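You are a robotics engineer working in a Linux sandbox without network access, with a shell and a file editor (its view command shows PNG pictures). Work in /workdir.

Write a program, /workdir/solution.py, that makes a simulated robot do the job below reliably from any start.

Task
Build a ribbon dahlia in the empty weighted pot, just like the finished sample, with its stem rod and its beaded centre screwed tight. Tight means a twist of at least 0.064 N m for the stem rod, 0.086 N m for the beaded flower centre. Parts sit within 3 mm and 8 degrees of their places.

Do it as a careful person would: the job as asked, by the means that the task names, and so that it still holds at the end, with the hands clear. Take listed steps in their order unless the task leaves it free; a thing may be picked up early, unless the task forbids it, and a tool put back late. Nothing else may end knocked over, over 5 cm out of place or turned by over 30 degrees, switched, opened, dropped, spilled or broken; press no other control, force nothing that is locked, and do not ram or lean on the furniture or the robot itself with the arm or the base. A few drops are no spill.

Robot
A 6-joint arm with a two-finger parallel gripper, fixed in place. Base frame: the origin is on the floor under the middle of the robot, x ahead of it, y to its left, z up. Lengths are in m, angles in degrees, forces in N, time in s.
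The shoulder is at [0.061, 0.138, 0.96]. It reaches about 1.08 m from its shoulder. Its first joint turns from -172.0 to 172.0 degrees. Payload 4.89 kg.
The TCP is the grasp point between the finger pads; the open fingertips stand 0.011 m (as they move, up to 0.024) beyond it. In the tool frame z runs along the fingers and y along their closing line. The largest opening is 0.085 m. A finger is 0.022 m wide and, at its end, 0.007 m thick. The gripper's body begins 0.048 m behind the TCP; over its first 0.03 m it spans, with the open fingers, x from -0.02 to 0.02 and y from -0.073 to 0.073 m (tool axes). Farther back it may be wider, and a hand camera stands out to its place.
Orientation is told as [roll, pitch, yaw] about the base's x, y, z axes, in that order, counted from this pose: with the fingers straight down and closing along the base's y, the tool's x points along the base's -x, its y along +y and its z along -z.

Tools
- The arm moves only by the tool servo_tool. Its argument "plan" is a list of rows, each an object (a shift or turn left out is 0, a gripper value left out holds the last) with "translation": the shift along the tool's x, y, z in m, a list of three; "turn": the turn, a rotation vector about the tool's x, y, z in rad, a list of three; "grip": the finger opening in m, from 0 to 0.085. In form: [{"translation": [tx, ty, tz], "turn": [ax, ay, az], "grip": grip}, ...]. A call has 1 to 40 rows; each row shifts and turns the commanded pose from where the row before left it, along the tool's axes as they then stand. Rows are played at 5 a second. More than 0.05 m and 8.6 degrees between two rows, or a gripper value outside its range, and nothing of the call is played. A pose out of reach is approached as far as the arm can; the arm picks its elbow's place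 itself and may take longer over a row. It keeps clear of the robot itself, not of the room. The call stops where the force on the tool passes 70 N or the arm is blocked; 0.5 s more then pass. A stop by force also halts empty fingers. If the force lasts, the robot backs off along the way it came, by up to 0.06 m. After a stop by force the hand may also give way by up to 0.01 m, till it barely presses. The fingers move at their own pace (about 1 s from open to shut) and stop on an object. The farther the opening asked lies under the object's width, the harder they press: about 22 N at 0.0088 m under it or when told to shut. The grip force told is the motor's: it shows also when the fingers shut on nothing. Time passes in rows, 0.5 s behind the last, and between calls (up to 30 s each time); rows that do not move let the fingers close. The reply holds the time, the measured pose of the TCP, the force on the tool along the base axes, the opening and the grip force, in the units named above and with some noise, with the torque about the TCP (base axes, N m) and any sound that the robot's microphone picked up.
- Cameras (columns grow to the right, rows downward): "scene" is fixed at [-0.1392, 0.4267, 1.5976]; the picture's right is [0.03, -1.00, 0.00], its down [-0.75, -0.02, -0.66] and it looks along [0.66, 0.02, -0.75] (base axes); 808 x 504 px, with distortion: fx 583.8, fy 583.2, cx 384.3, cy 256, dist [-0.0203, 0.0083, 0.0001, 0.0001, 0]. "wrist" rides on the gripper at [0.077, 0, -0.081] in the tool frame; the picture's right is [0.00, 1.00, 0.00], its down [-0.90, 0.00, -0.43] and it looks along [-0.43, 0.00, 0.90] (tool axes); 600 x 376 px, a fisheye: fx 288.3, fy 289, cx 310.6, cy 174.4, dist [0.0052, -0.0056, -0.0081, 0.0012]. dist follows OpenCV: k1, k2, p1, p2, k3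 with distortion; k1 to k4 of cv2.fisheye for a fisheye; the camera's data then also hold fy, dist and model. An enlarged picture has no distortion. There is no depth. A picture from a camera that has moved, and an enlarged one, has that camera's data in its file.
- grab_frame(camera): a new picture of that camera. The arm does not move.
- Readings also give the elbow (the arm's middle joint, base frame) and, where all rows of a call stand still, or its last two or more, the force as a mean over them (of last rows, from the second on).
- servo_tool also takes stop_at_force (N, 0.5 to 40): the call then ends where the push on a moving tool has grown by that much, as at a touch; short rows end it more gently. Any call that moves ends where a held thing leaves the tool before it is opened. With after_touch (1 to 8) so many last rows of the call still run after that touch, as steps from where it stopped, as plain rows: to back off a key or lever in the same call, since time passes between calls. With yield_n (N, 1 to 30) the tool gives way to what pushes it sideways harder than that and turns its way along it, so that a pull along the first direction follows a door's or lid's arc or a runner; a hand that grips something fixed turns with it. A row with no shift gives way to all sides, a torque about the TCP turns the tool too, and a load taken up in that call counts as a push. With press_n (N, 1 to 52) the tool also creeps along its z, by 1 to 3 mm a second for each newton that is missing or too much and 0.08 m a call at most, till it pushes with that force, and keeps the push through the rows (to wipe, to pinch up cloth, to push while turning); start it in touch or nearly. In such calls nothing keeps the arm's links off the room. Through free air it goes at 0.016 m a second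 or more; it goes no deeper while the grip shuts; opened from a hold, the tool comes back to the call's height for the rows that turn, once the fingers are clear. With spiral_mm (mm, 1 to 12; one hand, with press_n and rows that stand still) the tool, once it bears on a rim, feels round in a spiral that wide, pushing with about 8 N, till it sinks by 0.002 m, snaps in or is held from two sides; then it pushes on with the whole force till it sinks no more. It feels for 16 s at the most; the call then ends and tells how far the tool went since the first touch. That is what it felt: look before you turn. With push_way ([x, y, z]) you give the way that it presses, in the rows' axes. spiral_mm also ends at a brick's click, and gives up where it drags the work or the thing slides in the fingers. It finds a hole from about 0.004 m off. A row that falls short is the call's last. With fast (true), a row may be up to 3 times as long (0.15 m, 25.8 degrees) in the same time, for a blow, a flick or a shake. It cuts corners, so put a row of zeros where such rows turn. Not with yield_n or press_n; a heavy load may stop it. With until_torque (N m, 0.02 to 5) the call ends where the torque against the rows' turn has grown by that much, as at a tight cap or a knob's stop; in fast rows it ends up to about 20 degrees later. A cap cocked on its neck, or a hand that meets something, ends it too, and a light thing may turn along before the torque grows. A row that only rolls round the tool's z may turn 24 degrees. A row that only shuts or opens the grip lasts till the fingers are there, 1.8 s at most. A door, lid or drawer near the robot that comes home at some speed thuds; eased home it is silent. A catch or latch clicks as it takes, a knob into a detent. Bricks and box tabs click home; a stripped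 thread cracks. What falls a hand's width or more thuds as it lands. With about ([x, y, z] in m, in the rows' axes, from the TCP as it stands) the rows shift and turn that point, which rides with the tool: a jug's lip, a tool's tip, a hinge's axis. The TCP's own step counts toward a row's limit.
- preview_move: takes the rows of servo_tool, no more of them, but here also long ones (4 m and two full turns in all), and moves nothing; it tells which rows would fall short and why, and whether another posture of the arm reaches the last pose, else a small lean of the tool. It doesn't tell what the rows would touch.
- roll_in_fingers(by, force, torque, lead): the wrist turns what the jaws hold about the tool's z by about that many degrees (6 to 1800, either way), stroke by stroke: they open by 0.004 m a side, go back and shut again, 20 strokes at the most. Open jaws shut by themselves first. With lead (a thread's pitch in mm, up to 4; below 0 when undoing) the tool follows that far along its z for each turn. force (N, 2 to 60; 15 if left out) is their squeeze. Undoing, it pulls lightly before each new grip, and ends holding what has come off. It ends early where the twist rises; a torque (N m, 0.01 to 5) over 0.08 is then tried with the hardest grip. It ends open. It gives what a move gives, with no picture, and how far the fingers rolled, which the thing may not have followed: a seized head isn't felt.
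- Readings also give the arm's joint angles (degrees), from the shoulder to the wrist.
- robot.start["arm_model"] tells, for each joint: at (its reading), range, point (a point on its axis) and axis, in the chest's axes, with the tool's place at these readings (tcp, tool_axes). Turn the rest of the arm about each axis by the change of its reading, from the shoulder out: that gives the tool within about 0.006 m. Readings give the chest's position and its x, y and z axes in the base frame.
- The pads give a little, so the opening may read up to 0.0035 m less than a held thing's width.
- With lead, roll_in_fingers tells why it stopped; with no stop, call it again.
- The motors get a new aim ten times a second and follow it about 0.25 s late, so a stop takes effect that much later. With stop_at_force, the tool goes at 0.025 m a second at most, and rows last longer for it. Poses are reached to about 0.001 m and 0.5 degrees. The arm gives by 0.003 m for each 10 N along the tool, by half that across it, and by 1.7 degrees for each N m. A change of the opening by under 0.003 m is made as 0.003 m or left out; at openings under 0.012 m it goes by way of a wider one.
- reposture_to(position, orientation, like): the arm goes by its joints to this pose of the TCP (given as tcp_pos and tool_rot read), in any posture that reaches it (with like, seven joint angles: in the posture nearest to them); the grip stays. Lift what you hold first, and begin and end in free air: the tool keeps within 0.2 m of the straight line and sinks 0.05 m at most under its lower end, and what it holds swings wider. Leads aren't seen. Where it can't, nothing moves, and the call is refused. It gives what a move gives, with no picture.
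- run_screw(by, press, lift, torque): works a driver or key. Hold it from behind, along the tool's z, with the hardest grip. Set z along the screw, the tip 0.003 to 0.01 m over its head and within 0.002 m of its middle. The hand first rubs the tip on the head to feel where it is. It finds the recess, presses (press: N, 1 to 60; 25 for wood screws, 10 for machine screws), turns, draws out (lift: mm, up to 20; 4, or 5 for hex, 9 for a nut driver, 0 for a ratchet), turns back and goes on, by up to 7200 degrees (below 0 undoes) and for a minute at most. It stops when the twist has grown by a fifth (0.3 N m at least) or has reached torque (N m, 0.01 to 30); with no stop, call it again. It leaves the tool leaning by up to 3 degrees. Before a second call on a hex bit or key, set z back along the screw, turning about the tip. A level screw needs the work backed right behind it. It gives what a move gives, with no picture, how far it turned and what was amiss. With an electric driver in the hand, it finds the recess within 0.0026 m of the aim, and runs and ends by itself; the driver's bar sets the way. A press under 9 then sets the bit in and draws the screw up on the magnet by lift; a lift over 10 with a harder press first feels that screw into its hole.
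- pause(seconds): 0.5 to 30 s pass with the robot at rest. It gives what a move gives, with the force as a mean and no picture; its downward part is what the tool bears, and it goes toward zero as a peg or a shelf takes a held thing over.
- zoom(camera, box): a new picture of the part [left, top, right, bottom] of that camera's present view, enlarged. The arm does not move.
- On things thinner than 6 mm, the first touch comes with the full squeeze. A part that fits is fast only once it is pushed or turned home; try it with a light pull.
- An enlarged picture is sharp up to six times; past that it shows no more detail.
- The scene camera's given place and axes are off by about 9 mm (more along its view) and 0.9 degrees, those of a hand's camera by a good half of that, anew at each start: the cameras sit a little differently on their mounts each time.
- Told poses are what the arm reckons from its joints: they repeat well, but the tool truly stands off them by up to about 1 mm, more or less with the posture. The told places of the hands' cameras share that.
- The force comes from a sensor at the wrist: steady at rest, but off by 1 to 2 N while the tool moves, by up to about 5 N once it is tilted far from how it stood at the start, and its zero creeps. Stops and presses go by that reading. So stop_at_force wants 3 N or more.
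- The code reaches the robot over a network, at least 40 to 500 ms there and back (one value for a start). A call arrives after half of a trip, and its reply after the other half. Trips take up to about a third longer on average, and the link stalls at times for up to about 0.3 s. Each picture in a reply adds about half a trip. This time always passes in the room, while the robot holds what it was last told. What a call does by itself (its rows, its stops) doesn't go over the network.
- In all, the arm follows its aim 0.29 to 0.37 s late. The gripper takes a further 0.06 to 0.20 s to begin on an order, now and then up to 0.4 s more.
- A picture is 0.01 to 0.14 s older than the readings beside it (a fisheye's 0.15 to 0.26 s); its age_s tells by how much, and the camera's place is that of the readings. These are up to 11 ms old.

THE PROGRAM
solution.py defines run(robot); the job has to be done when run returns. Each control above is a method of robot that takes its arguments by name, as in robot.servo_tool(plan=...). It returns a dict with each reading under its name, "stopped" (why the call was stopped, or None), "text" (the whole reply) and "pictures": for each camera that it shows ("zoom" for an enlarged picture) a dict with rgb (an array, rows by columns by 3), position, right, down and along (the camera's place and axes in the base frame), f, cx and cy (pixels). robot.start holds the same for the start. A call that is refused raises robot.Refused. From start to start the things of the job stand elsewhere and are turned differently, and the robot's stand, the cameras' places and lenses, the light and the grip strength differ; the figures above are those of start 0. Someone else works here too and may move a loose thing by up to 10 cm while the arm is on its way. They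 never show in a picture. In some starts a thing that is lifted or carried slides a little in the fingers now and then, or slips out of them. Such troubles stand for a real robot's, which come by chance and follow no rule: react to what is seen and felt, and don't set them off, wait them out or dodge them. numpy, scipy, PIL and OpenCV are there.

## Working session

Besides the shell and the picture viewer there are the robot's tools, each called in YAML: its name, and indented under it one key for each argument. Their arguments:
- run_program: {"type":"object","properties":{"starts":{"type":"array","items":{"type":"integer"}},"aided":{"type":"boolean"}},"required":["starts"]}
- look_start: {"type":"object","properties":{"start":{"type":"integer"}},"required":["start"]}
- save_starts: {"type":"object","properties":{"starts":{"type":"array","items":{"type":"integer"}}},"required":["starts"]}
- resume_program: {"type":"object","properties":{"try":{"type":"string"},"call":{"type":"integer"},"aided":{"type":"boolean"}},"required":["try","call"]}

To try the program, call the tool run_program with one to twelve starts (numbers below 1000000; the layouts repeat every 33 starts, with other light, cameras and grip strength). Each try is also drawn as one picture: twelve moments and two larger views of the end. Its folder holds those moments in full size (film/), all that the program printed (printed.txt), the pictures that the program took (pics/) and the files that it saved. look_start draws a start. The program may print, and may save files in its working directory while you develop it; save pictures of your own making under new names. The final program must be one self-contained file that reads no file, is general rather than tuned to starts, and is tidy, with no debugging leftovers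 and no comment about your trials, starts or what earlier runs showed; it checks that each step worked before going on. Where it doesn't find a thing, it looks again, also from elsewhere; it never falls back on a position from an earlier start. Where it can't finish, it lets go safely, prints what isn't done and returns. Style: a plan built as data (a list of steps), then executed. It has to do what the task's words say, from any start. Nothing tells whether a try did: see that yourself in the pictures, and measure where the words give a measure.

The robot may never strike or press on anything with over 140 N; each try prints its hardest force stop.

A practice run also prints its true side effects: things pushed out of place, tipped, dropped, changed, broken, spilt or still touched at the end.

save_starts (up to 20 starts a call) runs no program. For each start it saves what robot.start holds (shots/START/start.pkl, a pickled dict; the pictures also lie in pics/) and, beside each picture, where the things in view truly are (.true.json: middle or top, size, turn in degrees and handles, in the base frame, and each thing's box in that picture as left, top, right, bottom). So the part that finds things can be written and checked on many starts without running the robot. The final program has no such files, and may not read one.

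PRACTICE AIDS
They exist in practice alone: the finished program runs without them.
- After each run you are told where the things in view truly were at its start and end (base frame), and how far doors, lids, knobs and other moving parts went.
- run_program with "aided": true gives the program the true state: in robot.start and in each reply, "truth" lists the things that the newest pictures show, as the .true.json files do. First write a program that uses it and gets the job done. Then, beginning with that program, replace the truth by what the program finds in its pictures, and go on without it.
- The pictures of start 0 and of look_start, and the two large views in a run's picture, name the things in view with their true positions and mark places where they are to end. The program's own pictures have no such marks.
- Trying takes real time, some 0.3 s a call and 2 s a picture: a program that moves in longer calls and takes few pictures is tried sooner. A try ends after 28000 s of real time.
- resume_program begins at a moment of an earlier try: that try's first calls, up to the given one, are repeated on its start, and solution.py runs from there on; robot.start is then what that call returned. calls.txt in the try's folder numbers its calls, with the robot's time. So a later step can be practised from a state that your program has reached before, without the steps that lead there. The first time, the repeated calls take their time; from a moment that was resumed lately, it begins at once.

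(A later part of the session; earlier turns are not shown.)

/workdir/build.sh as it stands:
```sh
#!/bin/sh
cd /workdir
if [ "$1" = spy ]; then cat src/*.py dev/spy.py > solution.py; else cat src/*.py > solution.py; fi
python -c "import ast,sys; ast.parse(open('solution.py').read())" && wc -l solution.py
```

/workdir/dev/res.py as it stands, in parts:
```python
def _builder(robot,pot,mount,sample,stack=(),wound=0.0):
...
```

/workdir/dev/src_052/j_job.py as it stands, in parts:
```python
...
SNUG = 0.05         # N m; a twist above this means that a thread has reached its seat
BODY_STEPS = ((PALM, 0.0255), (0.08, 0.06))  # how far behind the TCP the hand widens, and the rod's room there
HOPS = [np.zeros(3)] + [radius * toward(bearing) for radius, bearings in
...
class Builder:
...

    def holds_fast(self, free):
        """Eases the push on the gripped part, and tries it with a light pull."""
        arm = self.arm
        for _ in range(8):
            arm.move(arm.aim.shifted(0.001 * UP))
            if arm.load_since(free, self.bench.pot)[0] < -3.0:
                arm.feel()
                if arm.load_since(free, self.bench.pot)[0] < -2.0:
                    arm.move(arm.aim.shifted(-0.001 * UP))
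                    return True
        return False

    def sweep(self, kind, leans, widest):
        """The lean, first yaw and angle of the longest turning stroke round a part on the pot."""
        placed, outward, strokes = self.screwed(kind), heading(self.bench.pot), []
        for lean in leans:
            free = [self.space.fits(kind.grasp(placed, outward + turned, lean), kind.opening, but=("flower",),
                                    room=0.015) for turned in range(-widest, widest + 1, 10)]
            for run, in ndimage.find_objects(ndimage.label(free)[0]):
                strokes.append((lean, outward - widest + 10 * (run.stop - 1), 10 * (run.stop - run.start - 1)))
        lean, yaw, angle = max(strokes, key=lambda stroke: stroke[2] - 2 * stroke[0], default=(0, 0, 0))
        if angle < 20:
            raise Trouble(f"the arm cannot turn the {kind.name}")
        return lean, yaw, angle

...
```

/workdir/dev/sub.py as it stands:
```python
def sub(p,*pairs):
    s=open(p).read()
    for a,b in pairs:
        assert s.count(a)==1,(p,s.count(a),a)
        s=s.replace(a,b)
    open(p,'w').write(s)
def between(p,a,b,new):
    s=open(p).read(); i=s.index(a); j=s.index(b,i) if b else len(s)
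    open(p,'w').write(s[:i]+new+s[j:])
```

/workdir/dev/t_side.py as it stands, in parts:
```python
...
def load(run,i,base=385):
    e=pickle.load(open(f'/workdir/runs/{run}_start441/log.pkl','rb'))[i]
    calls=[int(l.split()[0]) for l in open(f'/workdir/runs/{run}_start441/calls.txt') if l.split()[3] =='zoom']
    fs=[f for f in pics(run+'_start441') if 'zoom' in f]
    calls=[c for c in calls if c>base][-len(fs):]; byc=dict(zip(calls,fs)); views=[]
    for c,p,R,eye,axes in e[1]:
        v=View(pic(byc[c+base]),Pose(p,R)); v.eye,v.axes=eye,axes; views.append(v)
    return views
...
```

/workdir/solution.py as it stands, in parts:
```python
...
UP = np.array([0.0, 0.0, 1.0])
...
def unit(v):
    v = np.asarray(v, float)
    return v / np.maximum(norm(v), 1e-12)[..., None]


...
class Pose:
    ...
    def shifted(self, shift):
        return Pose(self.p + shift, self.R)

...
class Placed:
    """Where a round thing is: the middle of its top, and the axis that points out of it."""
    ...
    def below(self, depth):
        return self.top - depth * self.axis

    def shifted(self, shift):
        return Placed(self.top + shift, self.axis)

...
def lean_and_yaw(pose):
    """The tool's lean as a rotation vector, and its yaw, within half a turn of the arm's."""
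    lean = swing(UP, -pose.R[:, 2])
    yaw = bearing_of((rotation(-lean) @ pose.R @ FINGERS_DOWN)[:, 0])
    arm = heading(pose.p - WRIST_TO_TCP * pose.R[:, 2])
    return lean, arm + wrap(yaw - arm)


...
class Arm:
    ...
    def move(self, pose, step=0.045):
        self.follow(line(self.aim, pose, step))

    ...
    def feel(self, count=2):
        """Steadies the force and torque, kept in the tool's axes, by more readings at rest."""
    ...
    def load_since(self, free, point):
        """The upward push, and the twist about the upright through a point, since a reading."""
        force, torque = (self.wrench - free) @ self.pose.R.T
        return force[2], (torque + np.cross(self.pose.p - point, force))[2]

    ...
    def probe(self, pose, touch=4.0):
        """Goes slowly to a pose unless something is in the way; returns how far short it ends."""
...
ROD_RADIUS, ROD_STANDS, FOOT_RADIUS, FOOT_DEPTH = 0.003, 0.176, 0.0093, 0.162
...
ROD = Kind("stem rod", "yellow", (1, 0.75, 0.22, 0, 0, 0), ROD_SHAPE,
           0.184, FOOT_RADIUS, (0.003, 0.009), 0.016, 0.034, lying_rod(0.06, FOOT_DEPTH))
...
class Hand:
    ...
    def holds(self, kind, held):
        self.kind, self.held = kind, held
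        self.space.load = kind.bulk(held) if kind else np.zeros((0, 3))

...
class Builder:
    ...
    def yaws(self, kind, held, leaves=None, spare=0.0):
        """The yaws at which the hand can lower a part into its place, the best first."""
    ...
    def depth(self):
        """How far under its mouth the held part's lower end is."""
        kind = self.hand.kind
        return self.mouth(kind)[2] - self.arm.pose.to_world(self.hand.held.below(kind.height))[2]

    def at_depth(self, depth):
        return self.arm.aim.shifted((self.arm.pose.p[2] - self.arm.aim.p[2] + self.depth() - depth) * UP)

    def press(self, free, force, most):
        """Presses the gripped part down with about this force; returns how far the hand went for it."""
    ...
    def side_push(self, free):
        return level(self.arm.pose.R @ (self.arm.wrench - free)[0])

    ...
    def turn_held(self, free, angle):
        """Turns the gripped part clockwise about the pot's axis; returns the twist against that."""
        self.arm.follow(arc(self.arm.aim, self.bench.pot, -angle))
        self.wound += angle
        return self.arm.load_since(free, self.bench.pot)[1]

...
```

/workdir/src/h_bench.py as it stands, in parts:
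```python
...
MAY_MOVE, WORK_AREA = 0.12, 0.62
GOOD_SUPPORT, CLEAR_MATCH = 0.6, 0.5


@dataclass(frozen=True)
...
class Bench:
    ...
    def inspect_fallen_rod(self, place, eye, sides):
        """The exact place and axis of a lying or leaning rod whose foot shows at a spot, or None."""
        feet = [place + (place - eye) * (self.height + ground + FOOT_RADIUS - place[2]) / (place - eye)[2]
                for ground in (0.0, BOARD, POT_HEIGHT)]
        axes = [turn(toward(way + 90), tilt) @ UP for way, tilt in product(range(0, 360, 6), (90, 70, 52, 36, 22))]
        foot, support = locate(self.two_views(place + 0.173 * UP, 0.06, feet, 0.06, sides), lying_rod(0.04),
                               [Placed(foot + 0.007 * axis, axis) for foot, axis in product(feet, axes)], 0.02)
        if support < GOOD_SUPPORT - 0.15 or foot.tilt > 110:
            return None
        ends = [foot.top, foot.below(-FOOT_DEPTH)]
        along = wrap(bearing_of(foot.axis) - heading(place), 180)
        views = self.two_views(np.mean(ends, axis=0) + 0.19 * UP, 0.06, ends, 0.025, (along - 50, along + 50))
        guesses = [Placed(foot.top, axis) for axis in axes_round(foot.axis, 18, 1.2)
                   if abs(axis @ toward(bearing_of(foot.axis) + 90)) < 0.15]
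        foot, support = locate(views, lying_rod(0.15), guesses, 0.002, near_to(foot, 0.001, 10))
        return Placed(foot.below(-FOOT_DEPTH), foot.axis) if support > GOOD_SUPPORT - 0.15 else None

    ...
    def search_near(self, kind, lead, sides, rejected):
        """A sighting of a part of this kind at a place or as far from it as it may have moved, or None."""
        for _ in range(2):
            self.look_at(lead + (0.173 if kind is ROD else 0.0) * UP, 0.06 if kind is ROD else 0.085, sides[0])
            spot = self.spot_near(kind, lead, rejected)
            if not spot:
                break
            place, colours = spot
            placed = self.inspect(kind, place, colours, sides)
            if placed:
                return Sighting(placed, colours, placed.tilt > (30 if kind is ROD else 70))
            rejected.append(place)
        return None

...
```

View /workdir/runs/054_start32/film.png

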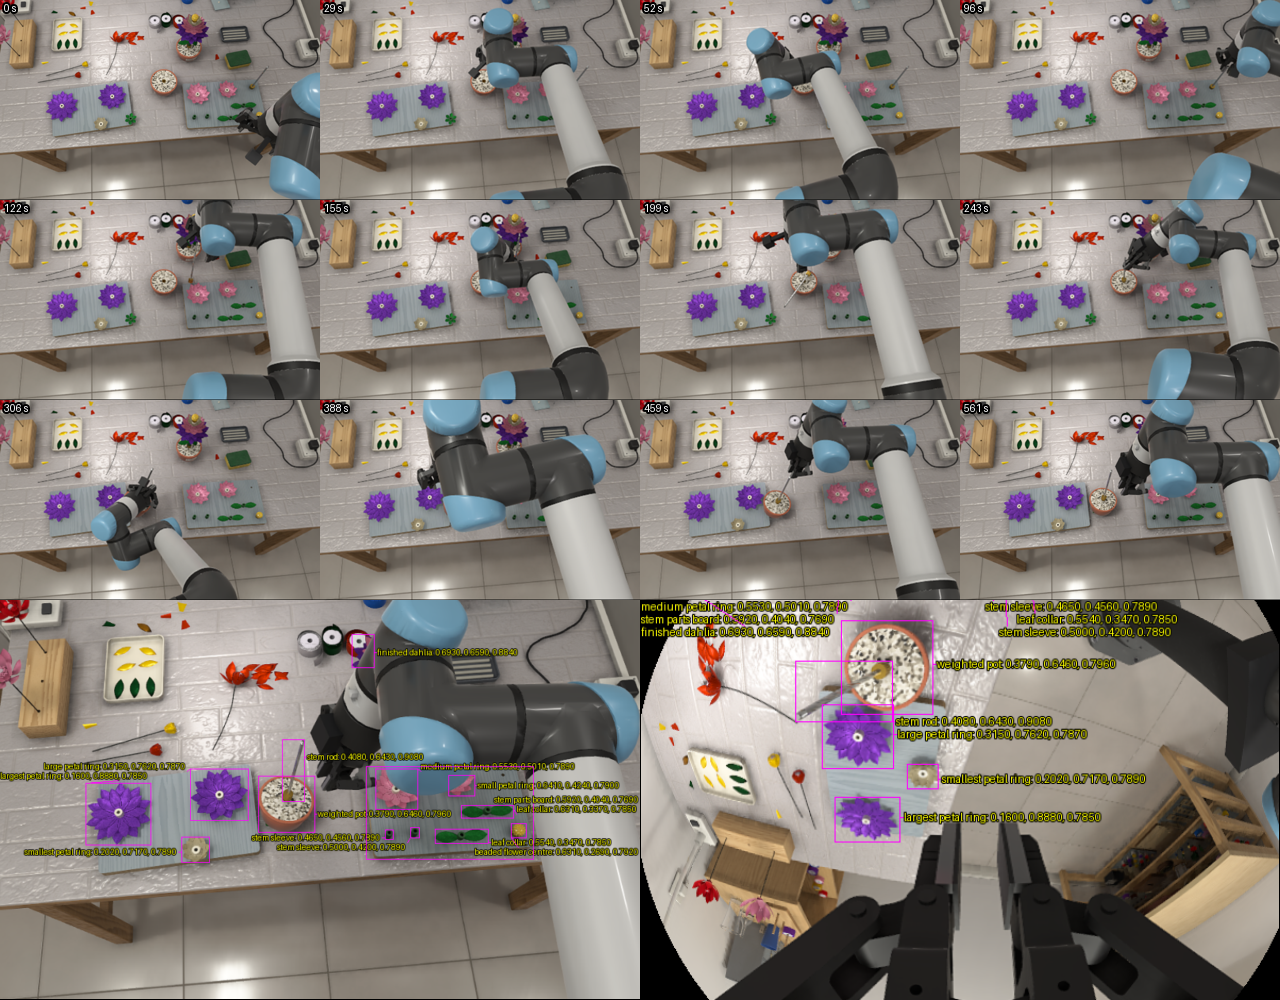

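```bash
cd /workdir && cat src/b_arm.py; python - <<'EOF'
import pickle,numpy as np
L=pickle.load(open('runs/054_start32/log.pkl','rb'))
print(type(L), len(L)); 
x=L[0] if isinstance(L,list) else L
print(x.keys() if hasattr(x,'keys') else x)
EOF
```

```text
# --------------------------------------------------------------------------- the arm

SHOULDER = np.array([0.06, 0.0, 0.96])
SIDE_OFFSET, WRIST_OFFSET, WRIST_TO_TCP = 0.133, 0.1, 0.242
MAX_STRETCH, MAX_ROLL = 0.806, 160.0
FULL_OPENING, FINGER_HALF_WIDTH, PALM = 0.085, 0.011, 0.048
CAMERA = np.array([0.077, 0.0, -0.081])


def heading(point):
    """Angle of the first joint when the wrist stands over a point."""
    flat = level(point - SHOULDER)
    return bearing_of(flat) - np.degrees(np.arcsin(min(1.0, SIDE_OFFSET / norm(flat))))


def wrist_joints(pose):
    """Middles of the three wrist joints, from the hand inward."""
    last = pose.p - WRIST_TO_TCP * pose.R[:, 2]
    left = toward(heading(last) + 90)
    middle = last - WRIST_OFFSET * unit(np.cross(pose.R[:, 2], left))
    return last, middle, middle - SIDE_OFFSET * left


def lean_and_yaw(pose):
    """The tool's lean as a rotation vector, and its yaw, within half a turn of the arm's."""
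    lean = swing(UP, -pose.R[:, 2])
    yaw = bearing_of((rotation(-lean) @ pose.R @ FINGERS_DOWN)[:, 0])
    arm = heading(pose.p - WRIST_TO_TCP * pose.R[:, 2])
    return lean, arm + wrap(yaw - arm)


def reachable(pose, spare=0.0):
    last, middle, first = wrist_joints(pose)
    outward, hand = unit(last - middle), -pose.R[:, 0]
    return (0.25 < norm(first - SHOULDER) < MAX_STRETCH - spare
            and angle_between(outward, hand) < MAX_ROLL - 600 * max(spare, 0.0)
            and abs(pose.R[:, 2] @ unit(middle - first)) < 0.85)


def fingertip(opening):
    """How far the fingertips stand beyond the TCP at an opening."""
    return float(np.interp(opening, [0.0, 0.03, 0.05, 0.06, 0.07, 0.076, 0.085],
                           [0.024, 0.024, 0.0225, 0.021, 0.018, 0.016, 0.011]))


def line(start, end, step=0.045, angle=8.0):
    """Poses along the straight way from one pose to another, without the first."""
    (lean0, yaw0), (lean1, yaw1) = lean_and_yaw(start), lean_and_yaw(end)
    turning = abs(yaw1 - yaw0) + np.degrees(norm(lean1 - lean0))
    count = max(1, int(np.ceil(max(norm(end.p - start.p) / step, turning / angle))))
    return [Pose(start.p + s * (end.p - start.p),
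                 rotation(lean0 + s * (lean1 - lean0)) @ facing(yaw0 + s * (yaw1 - yaw0)))
            for s in np.arange(1, count + 1) / count]


class Arm:
    """Sends absolute poses as servo rows, and keeps the newest readings."""

    def __init__(self, robot):
        self.robot = robot
        self.read(robot.start)
        self.aim = self.pose
        self.opening = self.width

    def read(self, reply):
        axes = Rotation.from_euler("xyz", reply["tool_rot"], degrees=True).as_matrix()
        self.pose = Pose(np.array(reply["tcp_pos"], float), axes @ FINGERS_DOWN)
        self.wrench = np.array([reply["ft_force"], reply["ft_torque"]], float) @ self.pose.R
        self.width = reply["grip_width"]
        return reply

    def follow(self, steps, touch=None):
        """Plays poses and finger openings in turn. Tells whether a touch of this force ended it."""
        rows = []
        for step in steps:
            if isinstance(step, Pose):
                shift = self.aim.to_local(step.p)
                spin = Rotation.from_matrix(self.aim.R.T @ step.R).as_rotvec()
                rows.append({"translation": shift.round(7).tolist(), "turn": spin.round(7).tolist()})
                self.aim = step
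            else:
                self.opening = float(step)
                rows.append({"grip": self.opening})
        limits = {"stop_at_force": touch} if touch else {}
        for first in range(0, len(rows), 40):
            try:
                reply = self.read(self.robot.servo_tool(plan=rows[first:first + 40], **limits))
            except self.robot.Refused as refusal:
                self.aim = self.pose
                raise Trouble(f"the arm refused a move ({refusal})") from refusal
            if reply["stopped"] or "out of reach" in reply["text"]:
                miss, self.aim = norm(self.aim.p - self.pose.p), self.pose
                if touch and "force" in (reply["stopped"] or ""):
                    return True
                if reply["stopped"] or miss > 0.01 or first + 40 < len(rows):
                    raise Trouble(f"the arm did not get there ({reply['stopped'] or 'out of reach'})")
        return False

    def move(self, pose, step=0.045):
        self.follow(line(self.aim, pose, step))

    def grip(self, opening):
        self.follow([opening])

    def feel(self, count=2):
        """Steadies the force and torque, kept in the tool's axes, by more readings at rest."""
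        readings = []
        for _ in range(count):
            self.follow([self.aim])
            readings.append(self.wrench)
        self.wrench = np.mean(readings, axis=0)
        return self.wrench

    def load_since(self, free, point):
        """The upward push, and the twist about the upright through a point, since a reading."""
        force, torque = (self.wrench - free) @ self.pose.R.T
        return force[2], (torque + np.cross(self.pose.p - point, force))[2]

    def settle(self, pose, point=(0.0, 0.0, 0.0)):
        """Goes to a nearby pose, and corrects until a point of the tool frame is in place."""
        goal = pose.to_world(point)
        self.move(pose, step=0.02)
        for _ in range(3):
            miss = goal - self.pose.to_world(point)
            if np.abs(miss).max() < 0.00062:
                break
            self.aim = self.pose
            askew = angle_between(self.pose.R[:, 2], pose.R[:, 2]) > 0.45
            self.move(pose if askew else self.pose.shifted(miss))

    def probe(self, pose, touch=4.0):
        """Goes slowly to a pose unless something is in the way; returns how far short it ends."""
        way, short = unit(pose.p - self.aim.p), np.inf
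        for _ in range(6):
            if not self.follow(line(self.aim, pose, step=0.005), touch):
                return 0.0
            short, before = float((pose.p - self.pose.p) @ way), short
            if short < 0.001 or short > before - 0.001:
                break
        return max(short, 0.0)
<class 'list'> 38
('measure_mount', [(17, array([0.4971, 0.6394, 0.9521]), array([[-0.69841422, -0.71569273,  0.00121896],
       [-0.71569164,  0.69841529,  0.00124912],
       [-0.00174533,  0.        , -0.99999848]]), array([0.4424, 0.5835, 1.0338]), array([[-7.169e-01,  6.288e-01,  3.009e-01],
       [ 6.972e-01,  6.467e-01,  3.093e-01],
       [-1.000e-04,  4.315e-01, -9.021e-01]]))], array([0.49577053, 0.63681113, 0.81511938]), array([-0.00200843, -0.00128693,  0.99999716]), 0.9260684494958226)
```

```bash
cd /workdir && cat > dev/rod_c.py <<'EOF'

def _run(robot):
    b=_builder(robot,[500.4,636.4,812.2],([-1.5,-4.6,2.3],[-0.31,-0.22,-0.2]),np.array([0.692,0.656]))
    arm,hand=b.arm,b.hand; arm.opening=0.0; kind=ROD
    hand.holds(ROD,Placed(np.array([-42.7,0.4,-33.9])*1e-3,unit(np.array([-0.62,0,-0.78]))))
    first, angle = lean_and_yaw(arm.aim)[1], 10 * (len(list(b.yaws(kind, hand.held))) - 1)
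    free=arm.feel()
    def show(w): print('%-8s z %.1f aim %.1f depth %.1f load %.2f twist %.3f'%(w,1e3*arm.pose.p[2],1e3*arm.aim.p[2],1e3*b.depth(),*arm.load_since(free,b.bench.pot)),np.round(b.side_push(free),1))
    show('free'); print('angle',angle)
    arm.probe(b.at_depth(0.007)); show('touch')
    b.press(free,6.0,0.006); show('press')
    b.turn_held(free,angle); show('turned'); arm.feel(); show('rest')
    for _ in range(14):
        arm.move(arm.aim.shifted(0.001*UP)); show('up')
    for _ in range(3):
        arm.feel(); show('rest')
EOF
./build.sh spy && cat dev/res.py dev/rod_c.py >> solution.py; grep -h "fast " runs/0[45]*/log.txt | sort | uniq -c | sort -rn | head -40
```

```text
1984 solution.py
      2    fast True calls 9 depth 2.0
      1    fast True calls 9 depth 1.9
      1    fast True calls 9 depth 0.7
      1    fast True calls 7 depth 2.7
      1    fast True calls 7 depth 2.5
      1    fast True calls 7 depth 1.9
      1    fast True calls 7 depth 1.3
      1    fast True calls 6 depth 2.5
      1    fast True calls 5 depth 1.5
      1    fast True calls 10 depth 1.9
      1    fast False calls 8 depth -2.3
```

resume_program:
  try: "054_start32"
  call: 112
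  aided: true

```text
start 32: the program ran to its end; ended at 277 s after 32 calls; force stops 0; side effects: dh stem is still touched; picture: runs/055_start32/film.png
truly, at the start (base frame, m): weighted pot middle [0.5, 0.637, 0.786], turned -49.0 degrees; stem sleeve middle [0.465, 0.456, 0.789], turned -46.0 degrees; leaf collar middle [0.554, 0.347, 0.785], turned -46.0 degrees; stem sleeve middle [0.5, 0.42, 0.789], turned -46.0 degrees; leaf collar middle [0.631, 0.337, 0.785], turned -46.0 degrees; calyx middle [0.302, 0.638, 0.785], turned 94.0 degrees; largest petal ring middle [0.167, 0.881, 0.785], turned -135.0 degrees; large petal ring middle [0.325, 0.758, 0.787], turned -41.0 degrees; medium petal ring middle [0.552, 0.503, 0.789], turned -46.0 degrees; small petal ring middle [0.641, 0.424, 0.79], turned -46.0 degrees; smallest petal ring middle [0.212, 0.71, 0.789], turned -140.0 degrees; stem rod middle [0.721, 0.355, 0.862], turned -46.0 degrees; beaded flower centre middle [0.631, 0.269, 0.792], turned -46.0 degrees; stem parts board middle [0.592, 0.404, 0.769], turned -46.0 degrees
truly, at the end (base frame, m): weighted pot middle [0.499, 0.637, 0.795], turned -48.0 degrees; stem sleeve middle [0.465, 0.456, 0.789], turned -46.0 degrees; leaf collar middle [0.554, 0.347, 0.785], turned -46.0 degrees; stem sleeve middle [0.5, 0.42, 0.789], turned -46.0 degrees; leaf collar middle [0.631, 0.337, 0.785], turned -46.0 degrees; calyx middle [0.302, 0.638, 0.785], turned 94.0 degrees; largest petal ring middle [0.167, 0.881, 0.785], turned -135.0 degrees; large petal ring middle [0.325, 0.758, 0.787], turned -41.0 degrees; medium petal ring middle [0.552, 0.503, 0.789], turned -46.0 degrees; small petal ring middle [0.641, 0.424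, 0.79], turned -46.0 degrees; smallest petal ring middle [0.212, 0.71, 0.789], turned -140.0 degrees; stem rod middle [0.5, 0.637, 0.911], turned -93.0 degrees; beaded flower centre middle [0.631, 0.269, 0.792], turned -46.0 degrees; finished dahlia middle [0.693, 0.659, 0.884], turned -32.0 degrees; ribbon flower middle [0.477, 0.893, 0.775], turned -45.0 degrees; stem parts board middle [0.592, 0.404, 0.769], turned -46.0 degrees
c4 free     z 958.2 aim 958.2 depth -15.2 load 0.00 twist 0.000 [0. 0. 0.]
c4 angle 210
c6 touch    z 942.2 aim 942.2 depth 0.8 load 0.30 twist 0.045 [2.2 0.6 0. ]
c9 press    z 942.1 aim 938.5 depth 0.9 load 6.80 twist 0.015 [ 3.4 -0.1  0. ]
c10 turned   z 941.3 aim 938.5 depth 1.7 load 12.30 twist 0.117 [1.8 2.8 0. ]
c12 rest     z 941.3 aim 938.5 depth 1.6 load 11.85 twist 0.111 [1.8 2.8 0. ]
c13 up       z 941.3 aim 939.5 depth 1.6 load 9.90 twist 0.098 [1.8 2.7 0. ]
c14 up       z 941.3 aim 940.5 depth 1.6 load 8.10 twist 0.113 [1.5 2.5 0. ]
c15 up       z 941.4 aim 941.5 depth 1.5 load 5.80 twist 0.119 [1.2 2.3 0. ]
c16 up       z 941.4 aim 942.5 depth 1.6 load 1.90 twist 0.117 [0.2 1.6 0. ]
c17 up       z 941.5 aim 943.5 depth 1.5 load -1.49 twist 0.104 [-0.7  0.6 -0. ]
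c18 up       z 942.4 aim 944.5 depth 0.6 load -2.99 twist 0.162 [-1.  -0.3 -0. ]
c19 up       z 943.4 aim 945.5 depth -0.4 load -2.70 twist 0.061 [-0.2  0.1 -0. ]
c20 up       z 944.5 aim 946.5 depth -1.5 load -2.80 twist 0.073 [-0.3 -0.1 -0. ]
c21 up       z 945.4 aim 947.5 depth -2.4 load -2.60 twist 0.074 [-0.4 -0.  -0. ]
c22 up       z 946.0 aim 948.5 depth -3.0 load -3.50 twist 0.061 [-0.2 -0.  -0. ]
c23 up       z 947.1 aim 949.5 depth -4.1 load -2.90 twist 0.062 [-0.3 -0.  -0. ]
c24 up       z 948.1 aim 950.5 depth -5.1 load -2.80 twist 0.051 [-0.2 -0.  -0. ]
c25 up       z 949.7 aim 951.5 depth -6.7 load -3.00 twist 0.108 [-0.7 -0.  -0. ]
c26 up       z 950.6 aim 952.5 depth -7.6 load -2.70 twist 0.073 [-0.4  0.1 -0. ]
c28 rest     z 950.5 aim 952.5 depth -7.5 load -2.65 twist 0.077 [-0.3 -0.1 -0. ]
c30 rest     z 950.5 aim 952.5 depth -7.5 load -2.60 twist 0.078 [-0.4 -0.  -0. ]
c32 rest     z 950.5 aim 952.5 depth -7.5 load -2.60 twist 0.063 [-0.3 -0.  -0. ]
```

```bash
cd /workdir && python - <<'EOF'
import sys; sys.path.insert(0,'dev')
from sub import sub, between
between('src/j_job.py','    def holds_fast','    def sweep','''    def holds_fast(self, free):
        """Eases the push on the gripped part, and tries it with a light pull."""
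        arm = self.arm
        for _ in range(14):
            arm.move(arm.aim.shifted(0.001 * UP))
            if arm.load_since(free, self.bench.pot)[0] < -PULL:
                arm.feel()
                if arm.load_since(free, self.bench.pot)[0] < -PULL:
                    arm.move(arm.aim.shifted(-0.001 * UP))
                    return True
        return False

''')
sub('src/j_job.py',('''BODY_STEPS = ''','''PULL = 1.4          # N; about half the pot's weight
BODY_STEPS = '''))
EOF
grep -h "inspect_\(lying\|fallen\)_rod" runs/05[1-4]*/log.txt | awk '{print $1,$5,$10,$16,$17,$18}' | awk '{s=$2; if (s>0.44) print}' | sort -k2 -n | awk '{printf "%s ", $2} END {print ""}'; grep -h -A1 "inspect_\(lying\|fallen\)_rod" runs/05[1-4]*/log.txt | grep "inspect_" | awk '$5>0.44 && $5<0.62' | cut -c1-170; grep -n "holds_fast" -B2 -A8 dev/spy.py; grep -n "load_since\|\.wrench" src/*.py | grep -v "^src/b_arm"
```

```text
0.45 0.45 0.45 0.45 0.45 0.45 0.46 0.46 0.46 0.46 0.47 0.48 0.49 0.50 0.52 0.53 0.53 0.53 0.53 0.54 0.54 0.54 0.56 0.56 0.57 0.57 0.57 0.57 0.59 0.59 0.59 0.61 0.61 0.61 0.61 0.62 0.62 0.63 0.63 0.63 0.63 0.63 0.64 0.64 0.64 0.65 0.66 0.66 0.66 0.66 0.67 0.67 0.67 0.67 0.67 0.67 0.68 0.68 0.68 0.68 0.68 0.68 0.68 0.69 0.70 0.70 0.70 0.70 0.70 0.71 0.71 0.71 0.71 0.71 0.71 0.72 0.72 0.72 0.72 0.72 0.72 0.72 0.72 0.73 0.73 0.73 0.73 0.73 0.73 0.74 0.74 0.74 0.75 0.75 0.75 0.75 0.76 0.76 0.76 0.77 0.77 0.77 0.78 0.78 0.79 0.79 0.79 0.82 0.83 
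    15 inspect_lying_rod c55 su 0.54 top [680.3, 646.5, 819.1] tilt 97.0 off [-27.9, -6.4, 49.1] | weighted pot d[-14.3, 1.5] z[0.76, 0.812] tilt 0
    17 inspect_lying_rod c59 su 0.54 top [680.1, 646.4, 819.9] tilt 95.6 off [-0.2, -0.1, 0.9] | weighted pot d[-14.1, 1.6] z[0.76, 0.812] tilt 0
    21 inspect_lying_rod c90 su 0.57 top [615.7, 474.6, 815.7] tilt 90.5 off [-25.1, 8.7, 46.9] | weighted pot d[-17.7, 3.4] z[0.76, 0.812] tilt 0
   126 inspect_lying_rod c452 su 0.46 top [931.9, 503.8, 774.5] tilt 81.0 off [-2.4, -1.1, 5.4] | sponge d[40.1, 2.2] zNone tilt None
   152 inspect_lying_rod c539 su 0.45 top [907.5, 498.5, 803.5] tilt 94.3 off [-22.9, -12.7, 34.4] | sponge d[64.5, 7.5] zNone tilt None
   196 inspect_lying_rod c694 su 0.46 top [720.3, 599.6, 789.1] tilt 95.9 off [-13.5, 1.8, 19.9] | stem rod d[-33.3, 31.4] z[0.753, 0.906] tilt 42
   222 inspect_lying_rod c766 su 0.45 top [923.3, 492.9, 804.1] tilt 79.0 off [-37.0, 9.1, 34.9] | sponge d[48.7, 13.1] zNone tilt None
   226 inspect_lying_rod c792 su 0.53 top [725.9, 601.9, 769.3] tilt 79.7 off [-8.3, 3.3, 0.1] | stem rod d[-38.9, 29.1] z[0.753, 0.906] tilt 42
   256 inspect_lying_rod c896 su 0.46 top [719.0, 601.3, 789.5] tilt 79.9 off [-15.5, 3.1, 20.4] | stem rod d[-32.0, 29.7] z[0.753, 0.906] tilt 42
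    14 inspect_lying_rod c63 su 0.61 top [647.0, 620.0, 768.5] tilt 92.0 off [-8.6, 9.5, -1.0] | stem rod d[-20.0, 68.0] z[0.75, 0.784] tilt 92
    35 inspect_lying_rod c131 su 0.61 top [647.4, 620.1, 767.7] tilt 91.9 off [-8.3, 5.9, -1.8] | stem rod d[-20.4, 67.9] z[0.75, 0.784] tilt 92
    37 inspect_lying_rod c135 su 0.61 top [647.0, 620.4, 770.0] tilt 90.2 off [-0.4, 0.3, 2.3] | stem rod d[-20.0, 67.6] z[0.75, 0.784] tilt 92
    21 inspect_fallen_rod c89 su 0.61 top [564.4, 685.4, 821.7] tilt 88.8 off [-28.6, 5.4, 52.8] | weighted pot d[-21.4, -2.4] z[0.76, 0.812] tilt 0
    21 inspect_fallen_rod c91 su 0.56 top [617.1, 576.3, 805.5] tilt 68.5 off [-13.2, 3.6, 36.4] | weighted pot d[-32.1, 2.7] z[0.76, 0.812] tilt 0
    23 inspect_fallen_rod c95 su 0.57 top [616.6, 575.3, 805.9] tilt 85.3 off [-0.5, -1.0, 0.4] | weighted pot d[-31.6, 3.7] z[0.76, 0.812] tilt 0
    28 inspect_fallen_rod c109 su 0.57 top [603.1, 578.2, 822.0] tilt 96.0 off [-22.2, -3.5, 52.9] | weighted pot d[-18.1, 0.8] z[0.76, 0.812] tilt 0
    14 inspect_fallen_rod c63 su 0.53 top [591.7, 474.1, 825.2] tilt 18.2 off [-12.4, -4.6, 56.4] | weighted pot d[6.3, 3.9] z[0.76, 0.812] tilt 0
    16 inspect_fallen_rod c67 su 0.45 top [591.8, 477.0, 824.6] tilt 13.9 off [0.1, 3.0, -0.6] | weighted pot d[6.2, 1.0] z[0.76, 0.812] tilt 0
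    28 inspect_fallen_rod c109 su 0.53 top [562.0, 682.8, 821.1] tilt 97.9 off [-27.2, -9.2, 52.3] | weighted pot d[-19.0, 0.2] z[0.76, 0.812] tilt 0
    14 inspect_fallen_rod c63 su 0.59 top [701.0, 588.5, 799.5] tilt 98.6 off [-19.3, -1.7, 30.1] | medium petal d[-5.0, -3.5] z[0.763, 0.822] tilt 17
    21 inspect_fallen_rod c90 su 0.57 top [525.0, 638.3, 827.2] tilt 93.6 off [-29.7, 5.1, 57.7] | weighted pot d[-25.0, -1.3] z[0.76, 0.812] tilt 0
    14 inspect_fallen_rod c66 su 0.52 top [710.3, 624.8, 766.1] tilt 98.3 off [-10.9, -3.5, -3.1] | weighted pot d[-48.3, 38.2] z[0.76, 0.812] tilt 0
    14 inspect_fallen_rod c64 su 0.53 top [572.9, 639.5, 822.7] tilt 19.4 off [-3.6, -12.4, 53.2] | weighted pot d[5.1, 4.5] z[0.76, 0.812] tilt 0
    28 inspect_fallen_rod c108 su 0.45 top [861.9, 512.2, 778.6] tilt 21.5 off [2.6, -0.8, 9.1] | sponge d[40.1, -6.2] zNone tilt None
    60 inspect_fallen_rod c272 su 0.46 top [846.6, 508.7, 770.3] tilt 66.6 off [-11.3, -4.7, 0.8] | sponge d[55.4, -2.7] zNone tilt None
    74 inspect_fallen_rod c331 su 0.49 top [842.5, 504.0, 781.3] tilt 89.6 off [-17.9, -1.0, 11.7] | sponge d[59.5, 2.0] zNone tilt None
   100 inspect_fallen_rod c424 su 0.50 top [843.0, 504.5, 779.9] tilt 93.0 off [-18.7, 2.2, 10.4] | sponge d[59.0, 1.5] zNone tilt None
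   110 inspect_fallen_rod c450 su 0.59 top [855.4, 504.8, 799.1] tilt 21.9 off [-26.1, 18.6, 29.5] | sponge d[46.6, 1.2] zNone tilt None
   112 inspect_fallen_rod c454 su 0.54 top [856.8, 506.5, 798.2] tilt 17.1 off [1.5, 1.7, -0.9] | sponge d[45.2, -0.5] zNone tilt None
   117 inspect_fallen_rod c471 su 0.59 top [855.6, 508.5, 791.1] tilt 20.7 off [-3.6, -4.2, 21.6] | sponge d[46.4, -2.5] zNone tilt None
   119 inspect_fallen_rod c475 su 0.56 top [856.1, 507.6, 792.6] tilt 19.3 off [0.5, -0.9, 1.5] | sponge d[45.9, -1.6] zNone tilt None
   124 inspect_fallen_rod c493 su 0.45 top [846.6, 508.8, 771.3] tilt 67.9 off [-13.4, -8.3, 1.8] | sponge d[55.4, -2.8] zNone tilt None
   132 inspect_fallen_rod c532 su 0.45 top [782.5, 299.2, 805.9] tilt 18.6 off [-18.0, 8.4, 36.4] | beaded flowe d[1.5, 0.8] z[0.778, 0.806] tilt 0
   146 inspect_fallen_rod c595 su 0.48 top [784.7, 300.4, 799.9] tilt 20.4 off [-3.7, 1.6, 30.4] | beaded flowe d[-0.7, -0.4] z[0.778, 0.806] tilt 0
   152 inspect_fallen_rod c616 su 0.47 top [849.9, 509.3, 760.5] tilt 53.0 off [-10.5, -6.5, -9.1] | sponge d[52.1, -3.3] zNone tilt None
53-def _eased(s,a,r): print('   eased d%.0f'%(1e3*s.depth()),' '.join(_SP)); _SP.clear()
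54-_wrap(Builder,'ease',_eased)
55:_wrap(Builder,'holds_fast',lambda s,a,r:print('   fast',r,'calls',_T['took'],'depth %.1f'%(1e3*s.depth())))
56-_TW=[]
57-_wrap(Builder,'turn_held',lambda s,a,r:_TW.append('%.0f:%.0f/%.0f'%(a[1],r*1e3,s.arm.load_since(a[0],s.bench.pot)[0])+('(%s)'%_flower(s).split()[0][4:-2] if a[1]>30 and _flower(s) else '')))
58-def _flush(s,a,r):
59-    if _TW: print('   twists to %.0f'%s.wound,' '.join(_TW)); _TW.clear()
60-_wrap(Builder,'screw',_flush)
61-def _flower(b):
62-    if b.bench.pot is None: return ''
63-    return ' '.join('%s:%s'%(t['name'].split()[-1][:3],t.get('yaw')) for t in _T['truth'] if norm((np.array(t['centre'])-b.bench.pot)[:2])<0.01 and t['name'].split()[-1] in('pot','rod','collar'))
src/j_job.py:211:            missing = force - arm.load_since(free, self.bench.pot)[0]
src/j_job.py:220:        return level(self.arm.pose.R @ (self.arm.wrench - free)[0])
src/j_job.py:267:        return self.arm.load_since(free, self.bench.pot)[1]
src/j_job.py:278:            if arm.load_since(free, self.bench.pot)[0] < -PULL:
src/j_job.py:280:                if arm.load_since(free, self.bench.pot)[0] < -PULL:
```

```bash
cd /workdir && python - <<'EOF'
import sys; sys.path.insert(0,'dev')
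from sub import sub, between
sub('src/h_bench.py',('(90, 70, 52, 36, 22))','(90, 70, 54, 38))'),
('''        if support < GOOD_SUPPORT - 0.15 or foot.tilt > 110:
''','''        if support < GOOD_SUPPORT - 0.12 or not ROD_FALLEN < foot.tilt < 110:
'''),
('''        return Placed(foot.below(-FOOT_DEPTH), foot.axis) if support > GOOD_SUPPORT - 0.15 else None''',
 '''        return Placed(foot.below(-FOOT_DEPTH), foot.axis) if support > GOOD_SUPPORT - 0.1 else None'''),
('placed.tilt > (30 if kind is ROD else 70)','placed.tilt > (ROD_FALLEN if kind is ROD else FALLEN)'),
('''GOOD_SUPPORT, CLEAR_MATCH = 0.6, 0.5
''','''GOOD_SUPPORT, CLEAR_MATCH = 0.6, 0.5
FALLEN, ROD_FALLEN = 70, 30  # the tilts past which a part is shifted before it is used
'''))
EOF
cat > dev/rod_c.py <<'EOF'

def _run(robot):
    b=_builder(robot,[500.4,636.4,812.2],([-1.5,-4.6,2.3],[-0.31,-0.22,-0.2]),np.array([0.692,0.656]))
    arm,hand=b.arm,b.hand; arm.opening=0.0; kind=ROD
    hand.holds(ROD,Placed(np.array([-42.7,0.4,-33.9])*1e-3,unit(np.array([-0.62,0,-0.78]))))
    start=arm.aim; ls=arm.load_since; seen=[]
    def spy(*a):
        r=ls(*a); seen.append('%.1f'%r[0]); return r
    arm.load_since=spy
    for angle in (0,0,20,210):
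        free=arm.feel()
        arm.probe(b.at_depth(0.007)); b.press(free,6.0,0.006)
        if angle: b.turn_held(free,angle)
        seen.clear(); fast=b.holds_fast(free); print('angle',angle,fast,' '.join(seen))
        if fast: break
        arm.move(start.shifted(np.array([0.0007,0,0])))
EOF
./build.sh spy && cat dev/res.py dev/rod_c.py >> solution.py
```

```text
1986 solution.py
```

resume_program:
  try: "054_start32"
  call: 112
  aided: true

```text
start 32: the program ran to its end; ended at 306 s after 61 calls; force stops 0; side effects: dh stem is still touched; picture: runs/056_start32/film.png
truly, at the start (base frame, m): weighted pot middle [0.5, 0.637, 0.786], turned -49.0 degrees; stem sleeve middle [0.465, 0.456, 0.789], turned -46.0 degrees; leaf collar middle [0.554, 0.347, 0.785], turned -46.0 degrees; stem sleeve middle [0.5, 0.42, 0.789], turned -46.0 degrees; leaf collar middle [0.631, 0.337, 0.785], turned -46.0 degrees; calyx middle [0.302, 0.638, 0.785], turned 94.0 degrees; largest petal ring middle [0.167, 0.881, 0.785], turned -135.0 degrees; large petal ring middle [0.325, 0.758, 0.787], turned -41.0 degrees; medium petal ring middle [0.552, 0.503, 0.789], turned -46.0 degrees; small petal ring middle [0.641, 0.424, 0.79], turned -46.0 degrees; smallest petal ring middle [0.212, 0.71, 0.789], turned -140.0 degrees; stem rod middle [0.721, 0.355, 0.862], turned -46.0 degrees; beaded flower centre middle [0.631, 0.269, 0.792], turned -46.0 degrees; stem parts board middle [0.592, 0.404, 0.769], turned -46.0 degrees
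truly, at the end (base frame, m): weighted pot middle [0.5, 0.637, 0.786], turned -49.0 degrees; stem sleeve middle [0.465, 0.456, 0.789], turned -46.0 degrees; leaf collar middle [0.554, 0.347, 0.785], turned -46.0 degrees; stem sleeve middle [0.5, 0.42, 0.789], turned -46.0 degrees; leaf collar middle [0.631, 0.337, 0.785], turned -46.0 degrees; calyx middle [0.302, 0.638, 0.785], turned 94.0 degrees; largest petal ring middle [0.167, 0.881, 0.785], turned -135.0 degrees; large petal ring middle [0.325, 0.758, 0.787], turned -41.0 degrees; medium petal ring middle [0.552, 0.503, 0.789], turned -46.0 degrees; small petal ring middle [0.641, 0.424, 0.79], turned -46.0 degrees; smallest petal ring middle [0.212, 0.71, 0.789], turned -140.0 degrees; stem rod middle [0.499, 0.637, 0.902], turned 97.0 degrees; beaded flower centre middle [0.631, 0.269, 0.792], turned -46.0 degrees; finished dahlia middle [0.693, 0.659, 0.884], turned -32.0 degrees; stem parts board middle [0.592, 0.404, 0.769], turned -46.0 degrees; ribbon petal middle [0.576, 0.874, 0.762], its own corners [[0.567, 0.882, 0.761], [0.574, 0.865, 0.762], [0.584, 0.871, 0.761], [0.578, 0.884, 0.761]], 100% lying open
c25 angle 0 False 6.6 4.5 1.2 0.5 -1.9 -0.6 -0.8 -0.5 -0.4 -0.4 -0.2 -0.4 -0.5 -0.5 -0.3
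c48 angle 0 False 4.0 1.2 -1.8 0.2 0.3 0.4 0.4 0.2 0.0 0.1 0.2 0.0 0.5 0.6 0.2
c61 angle 20 True 3.1 1.4 -2.0 -2.5
```

```bash
cd /workdir && sed -i 's/^PULL = 1.4          # N; about half the pot.s weight/PULL = 1.6          # N; a pull that the weight of the pot withstands/' src/j_job.py && grep -n "^PULL" src/j_job.py && ./build.sh && awk 'length>120' solution.py | wc -l && python -m pyflakes solution.py 2>&1 | head; sed -n 1,40p solution.py; cp solution.py dev/solution_057.py; cp -r src dev/src_057
```

```text
7:PULL = 1.6          # N; a pull that the weight of the pot withstands
1904 solution.py
0
python3.13: No module named pyflakes
"""Builds a ribbon dahlia in the empty pot, like the finished sample.

The hand camera maps the bench and finds each part by its colour and size. Close
pictures then give the place and the axis of the part's hub, on the bench and again
in the fingers. The job itself is the list PLAN at the end of this file.
Lengths are in m and angles in degrees.
"""
from contextlib import suppress
from dataclasses import dataclass, replace
from itertools import islice, product

import cv2
import numpy as np
from scipy import ndimage
from scipy.optimize import least_squares
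from scipy.spatial.transform import Rotation

UP = np.array([0.0, 0.0, 1.0])
FINGERS_DOWN = np.diag([-1.0, 1.0, -1.0])


class Trouble(Exception):
    """A step did not work; the message says what was seen or felt."""


class PotMoved(Trouble):
    """The pot is not seen where it last stood."""


# --------------------------------------------------------------------------- geometry

def norm(v):
    return np.linalg.norm(v, axis=-1)


def unit(v):
    v = np.asarray(v, float)
    return v / np.maximum(norm(v), 1e-12)[..., None]
```

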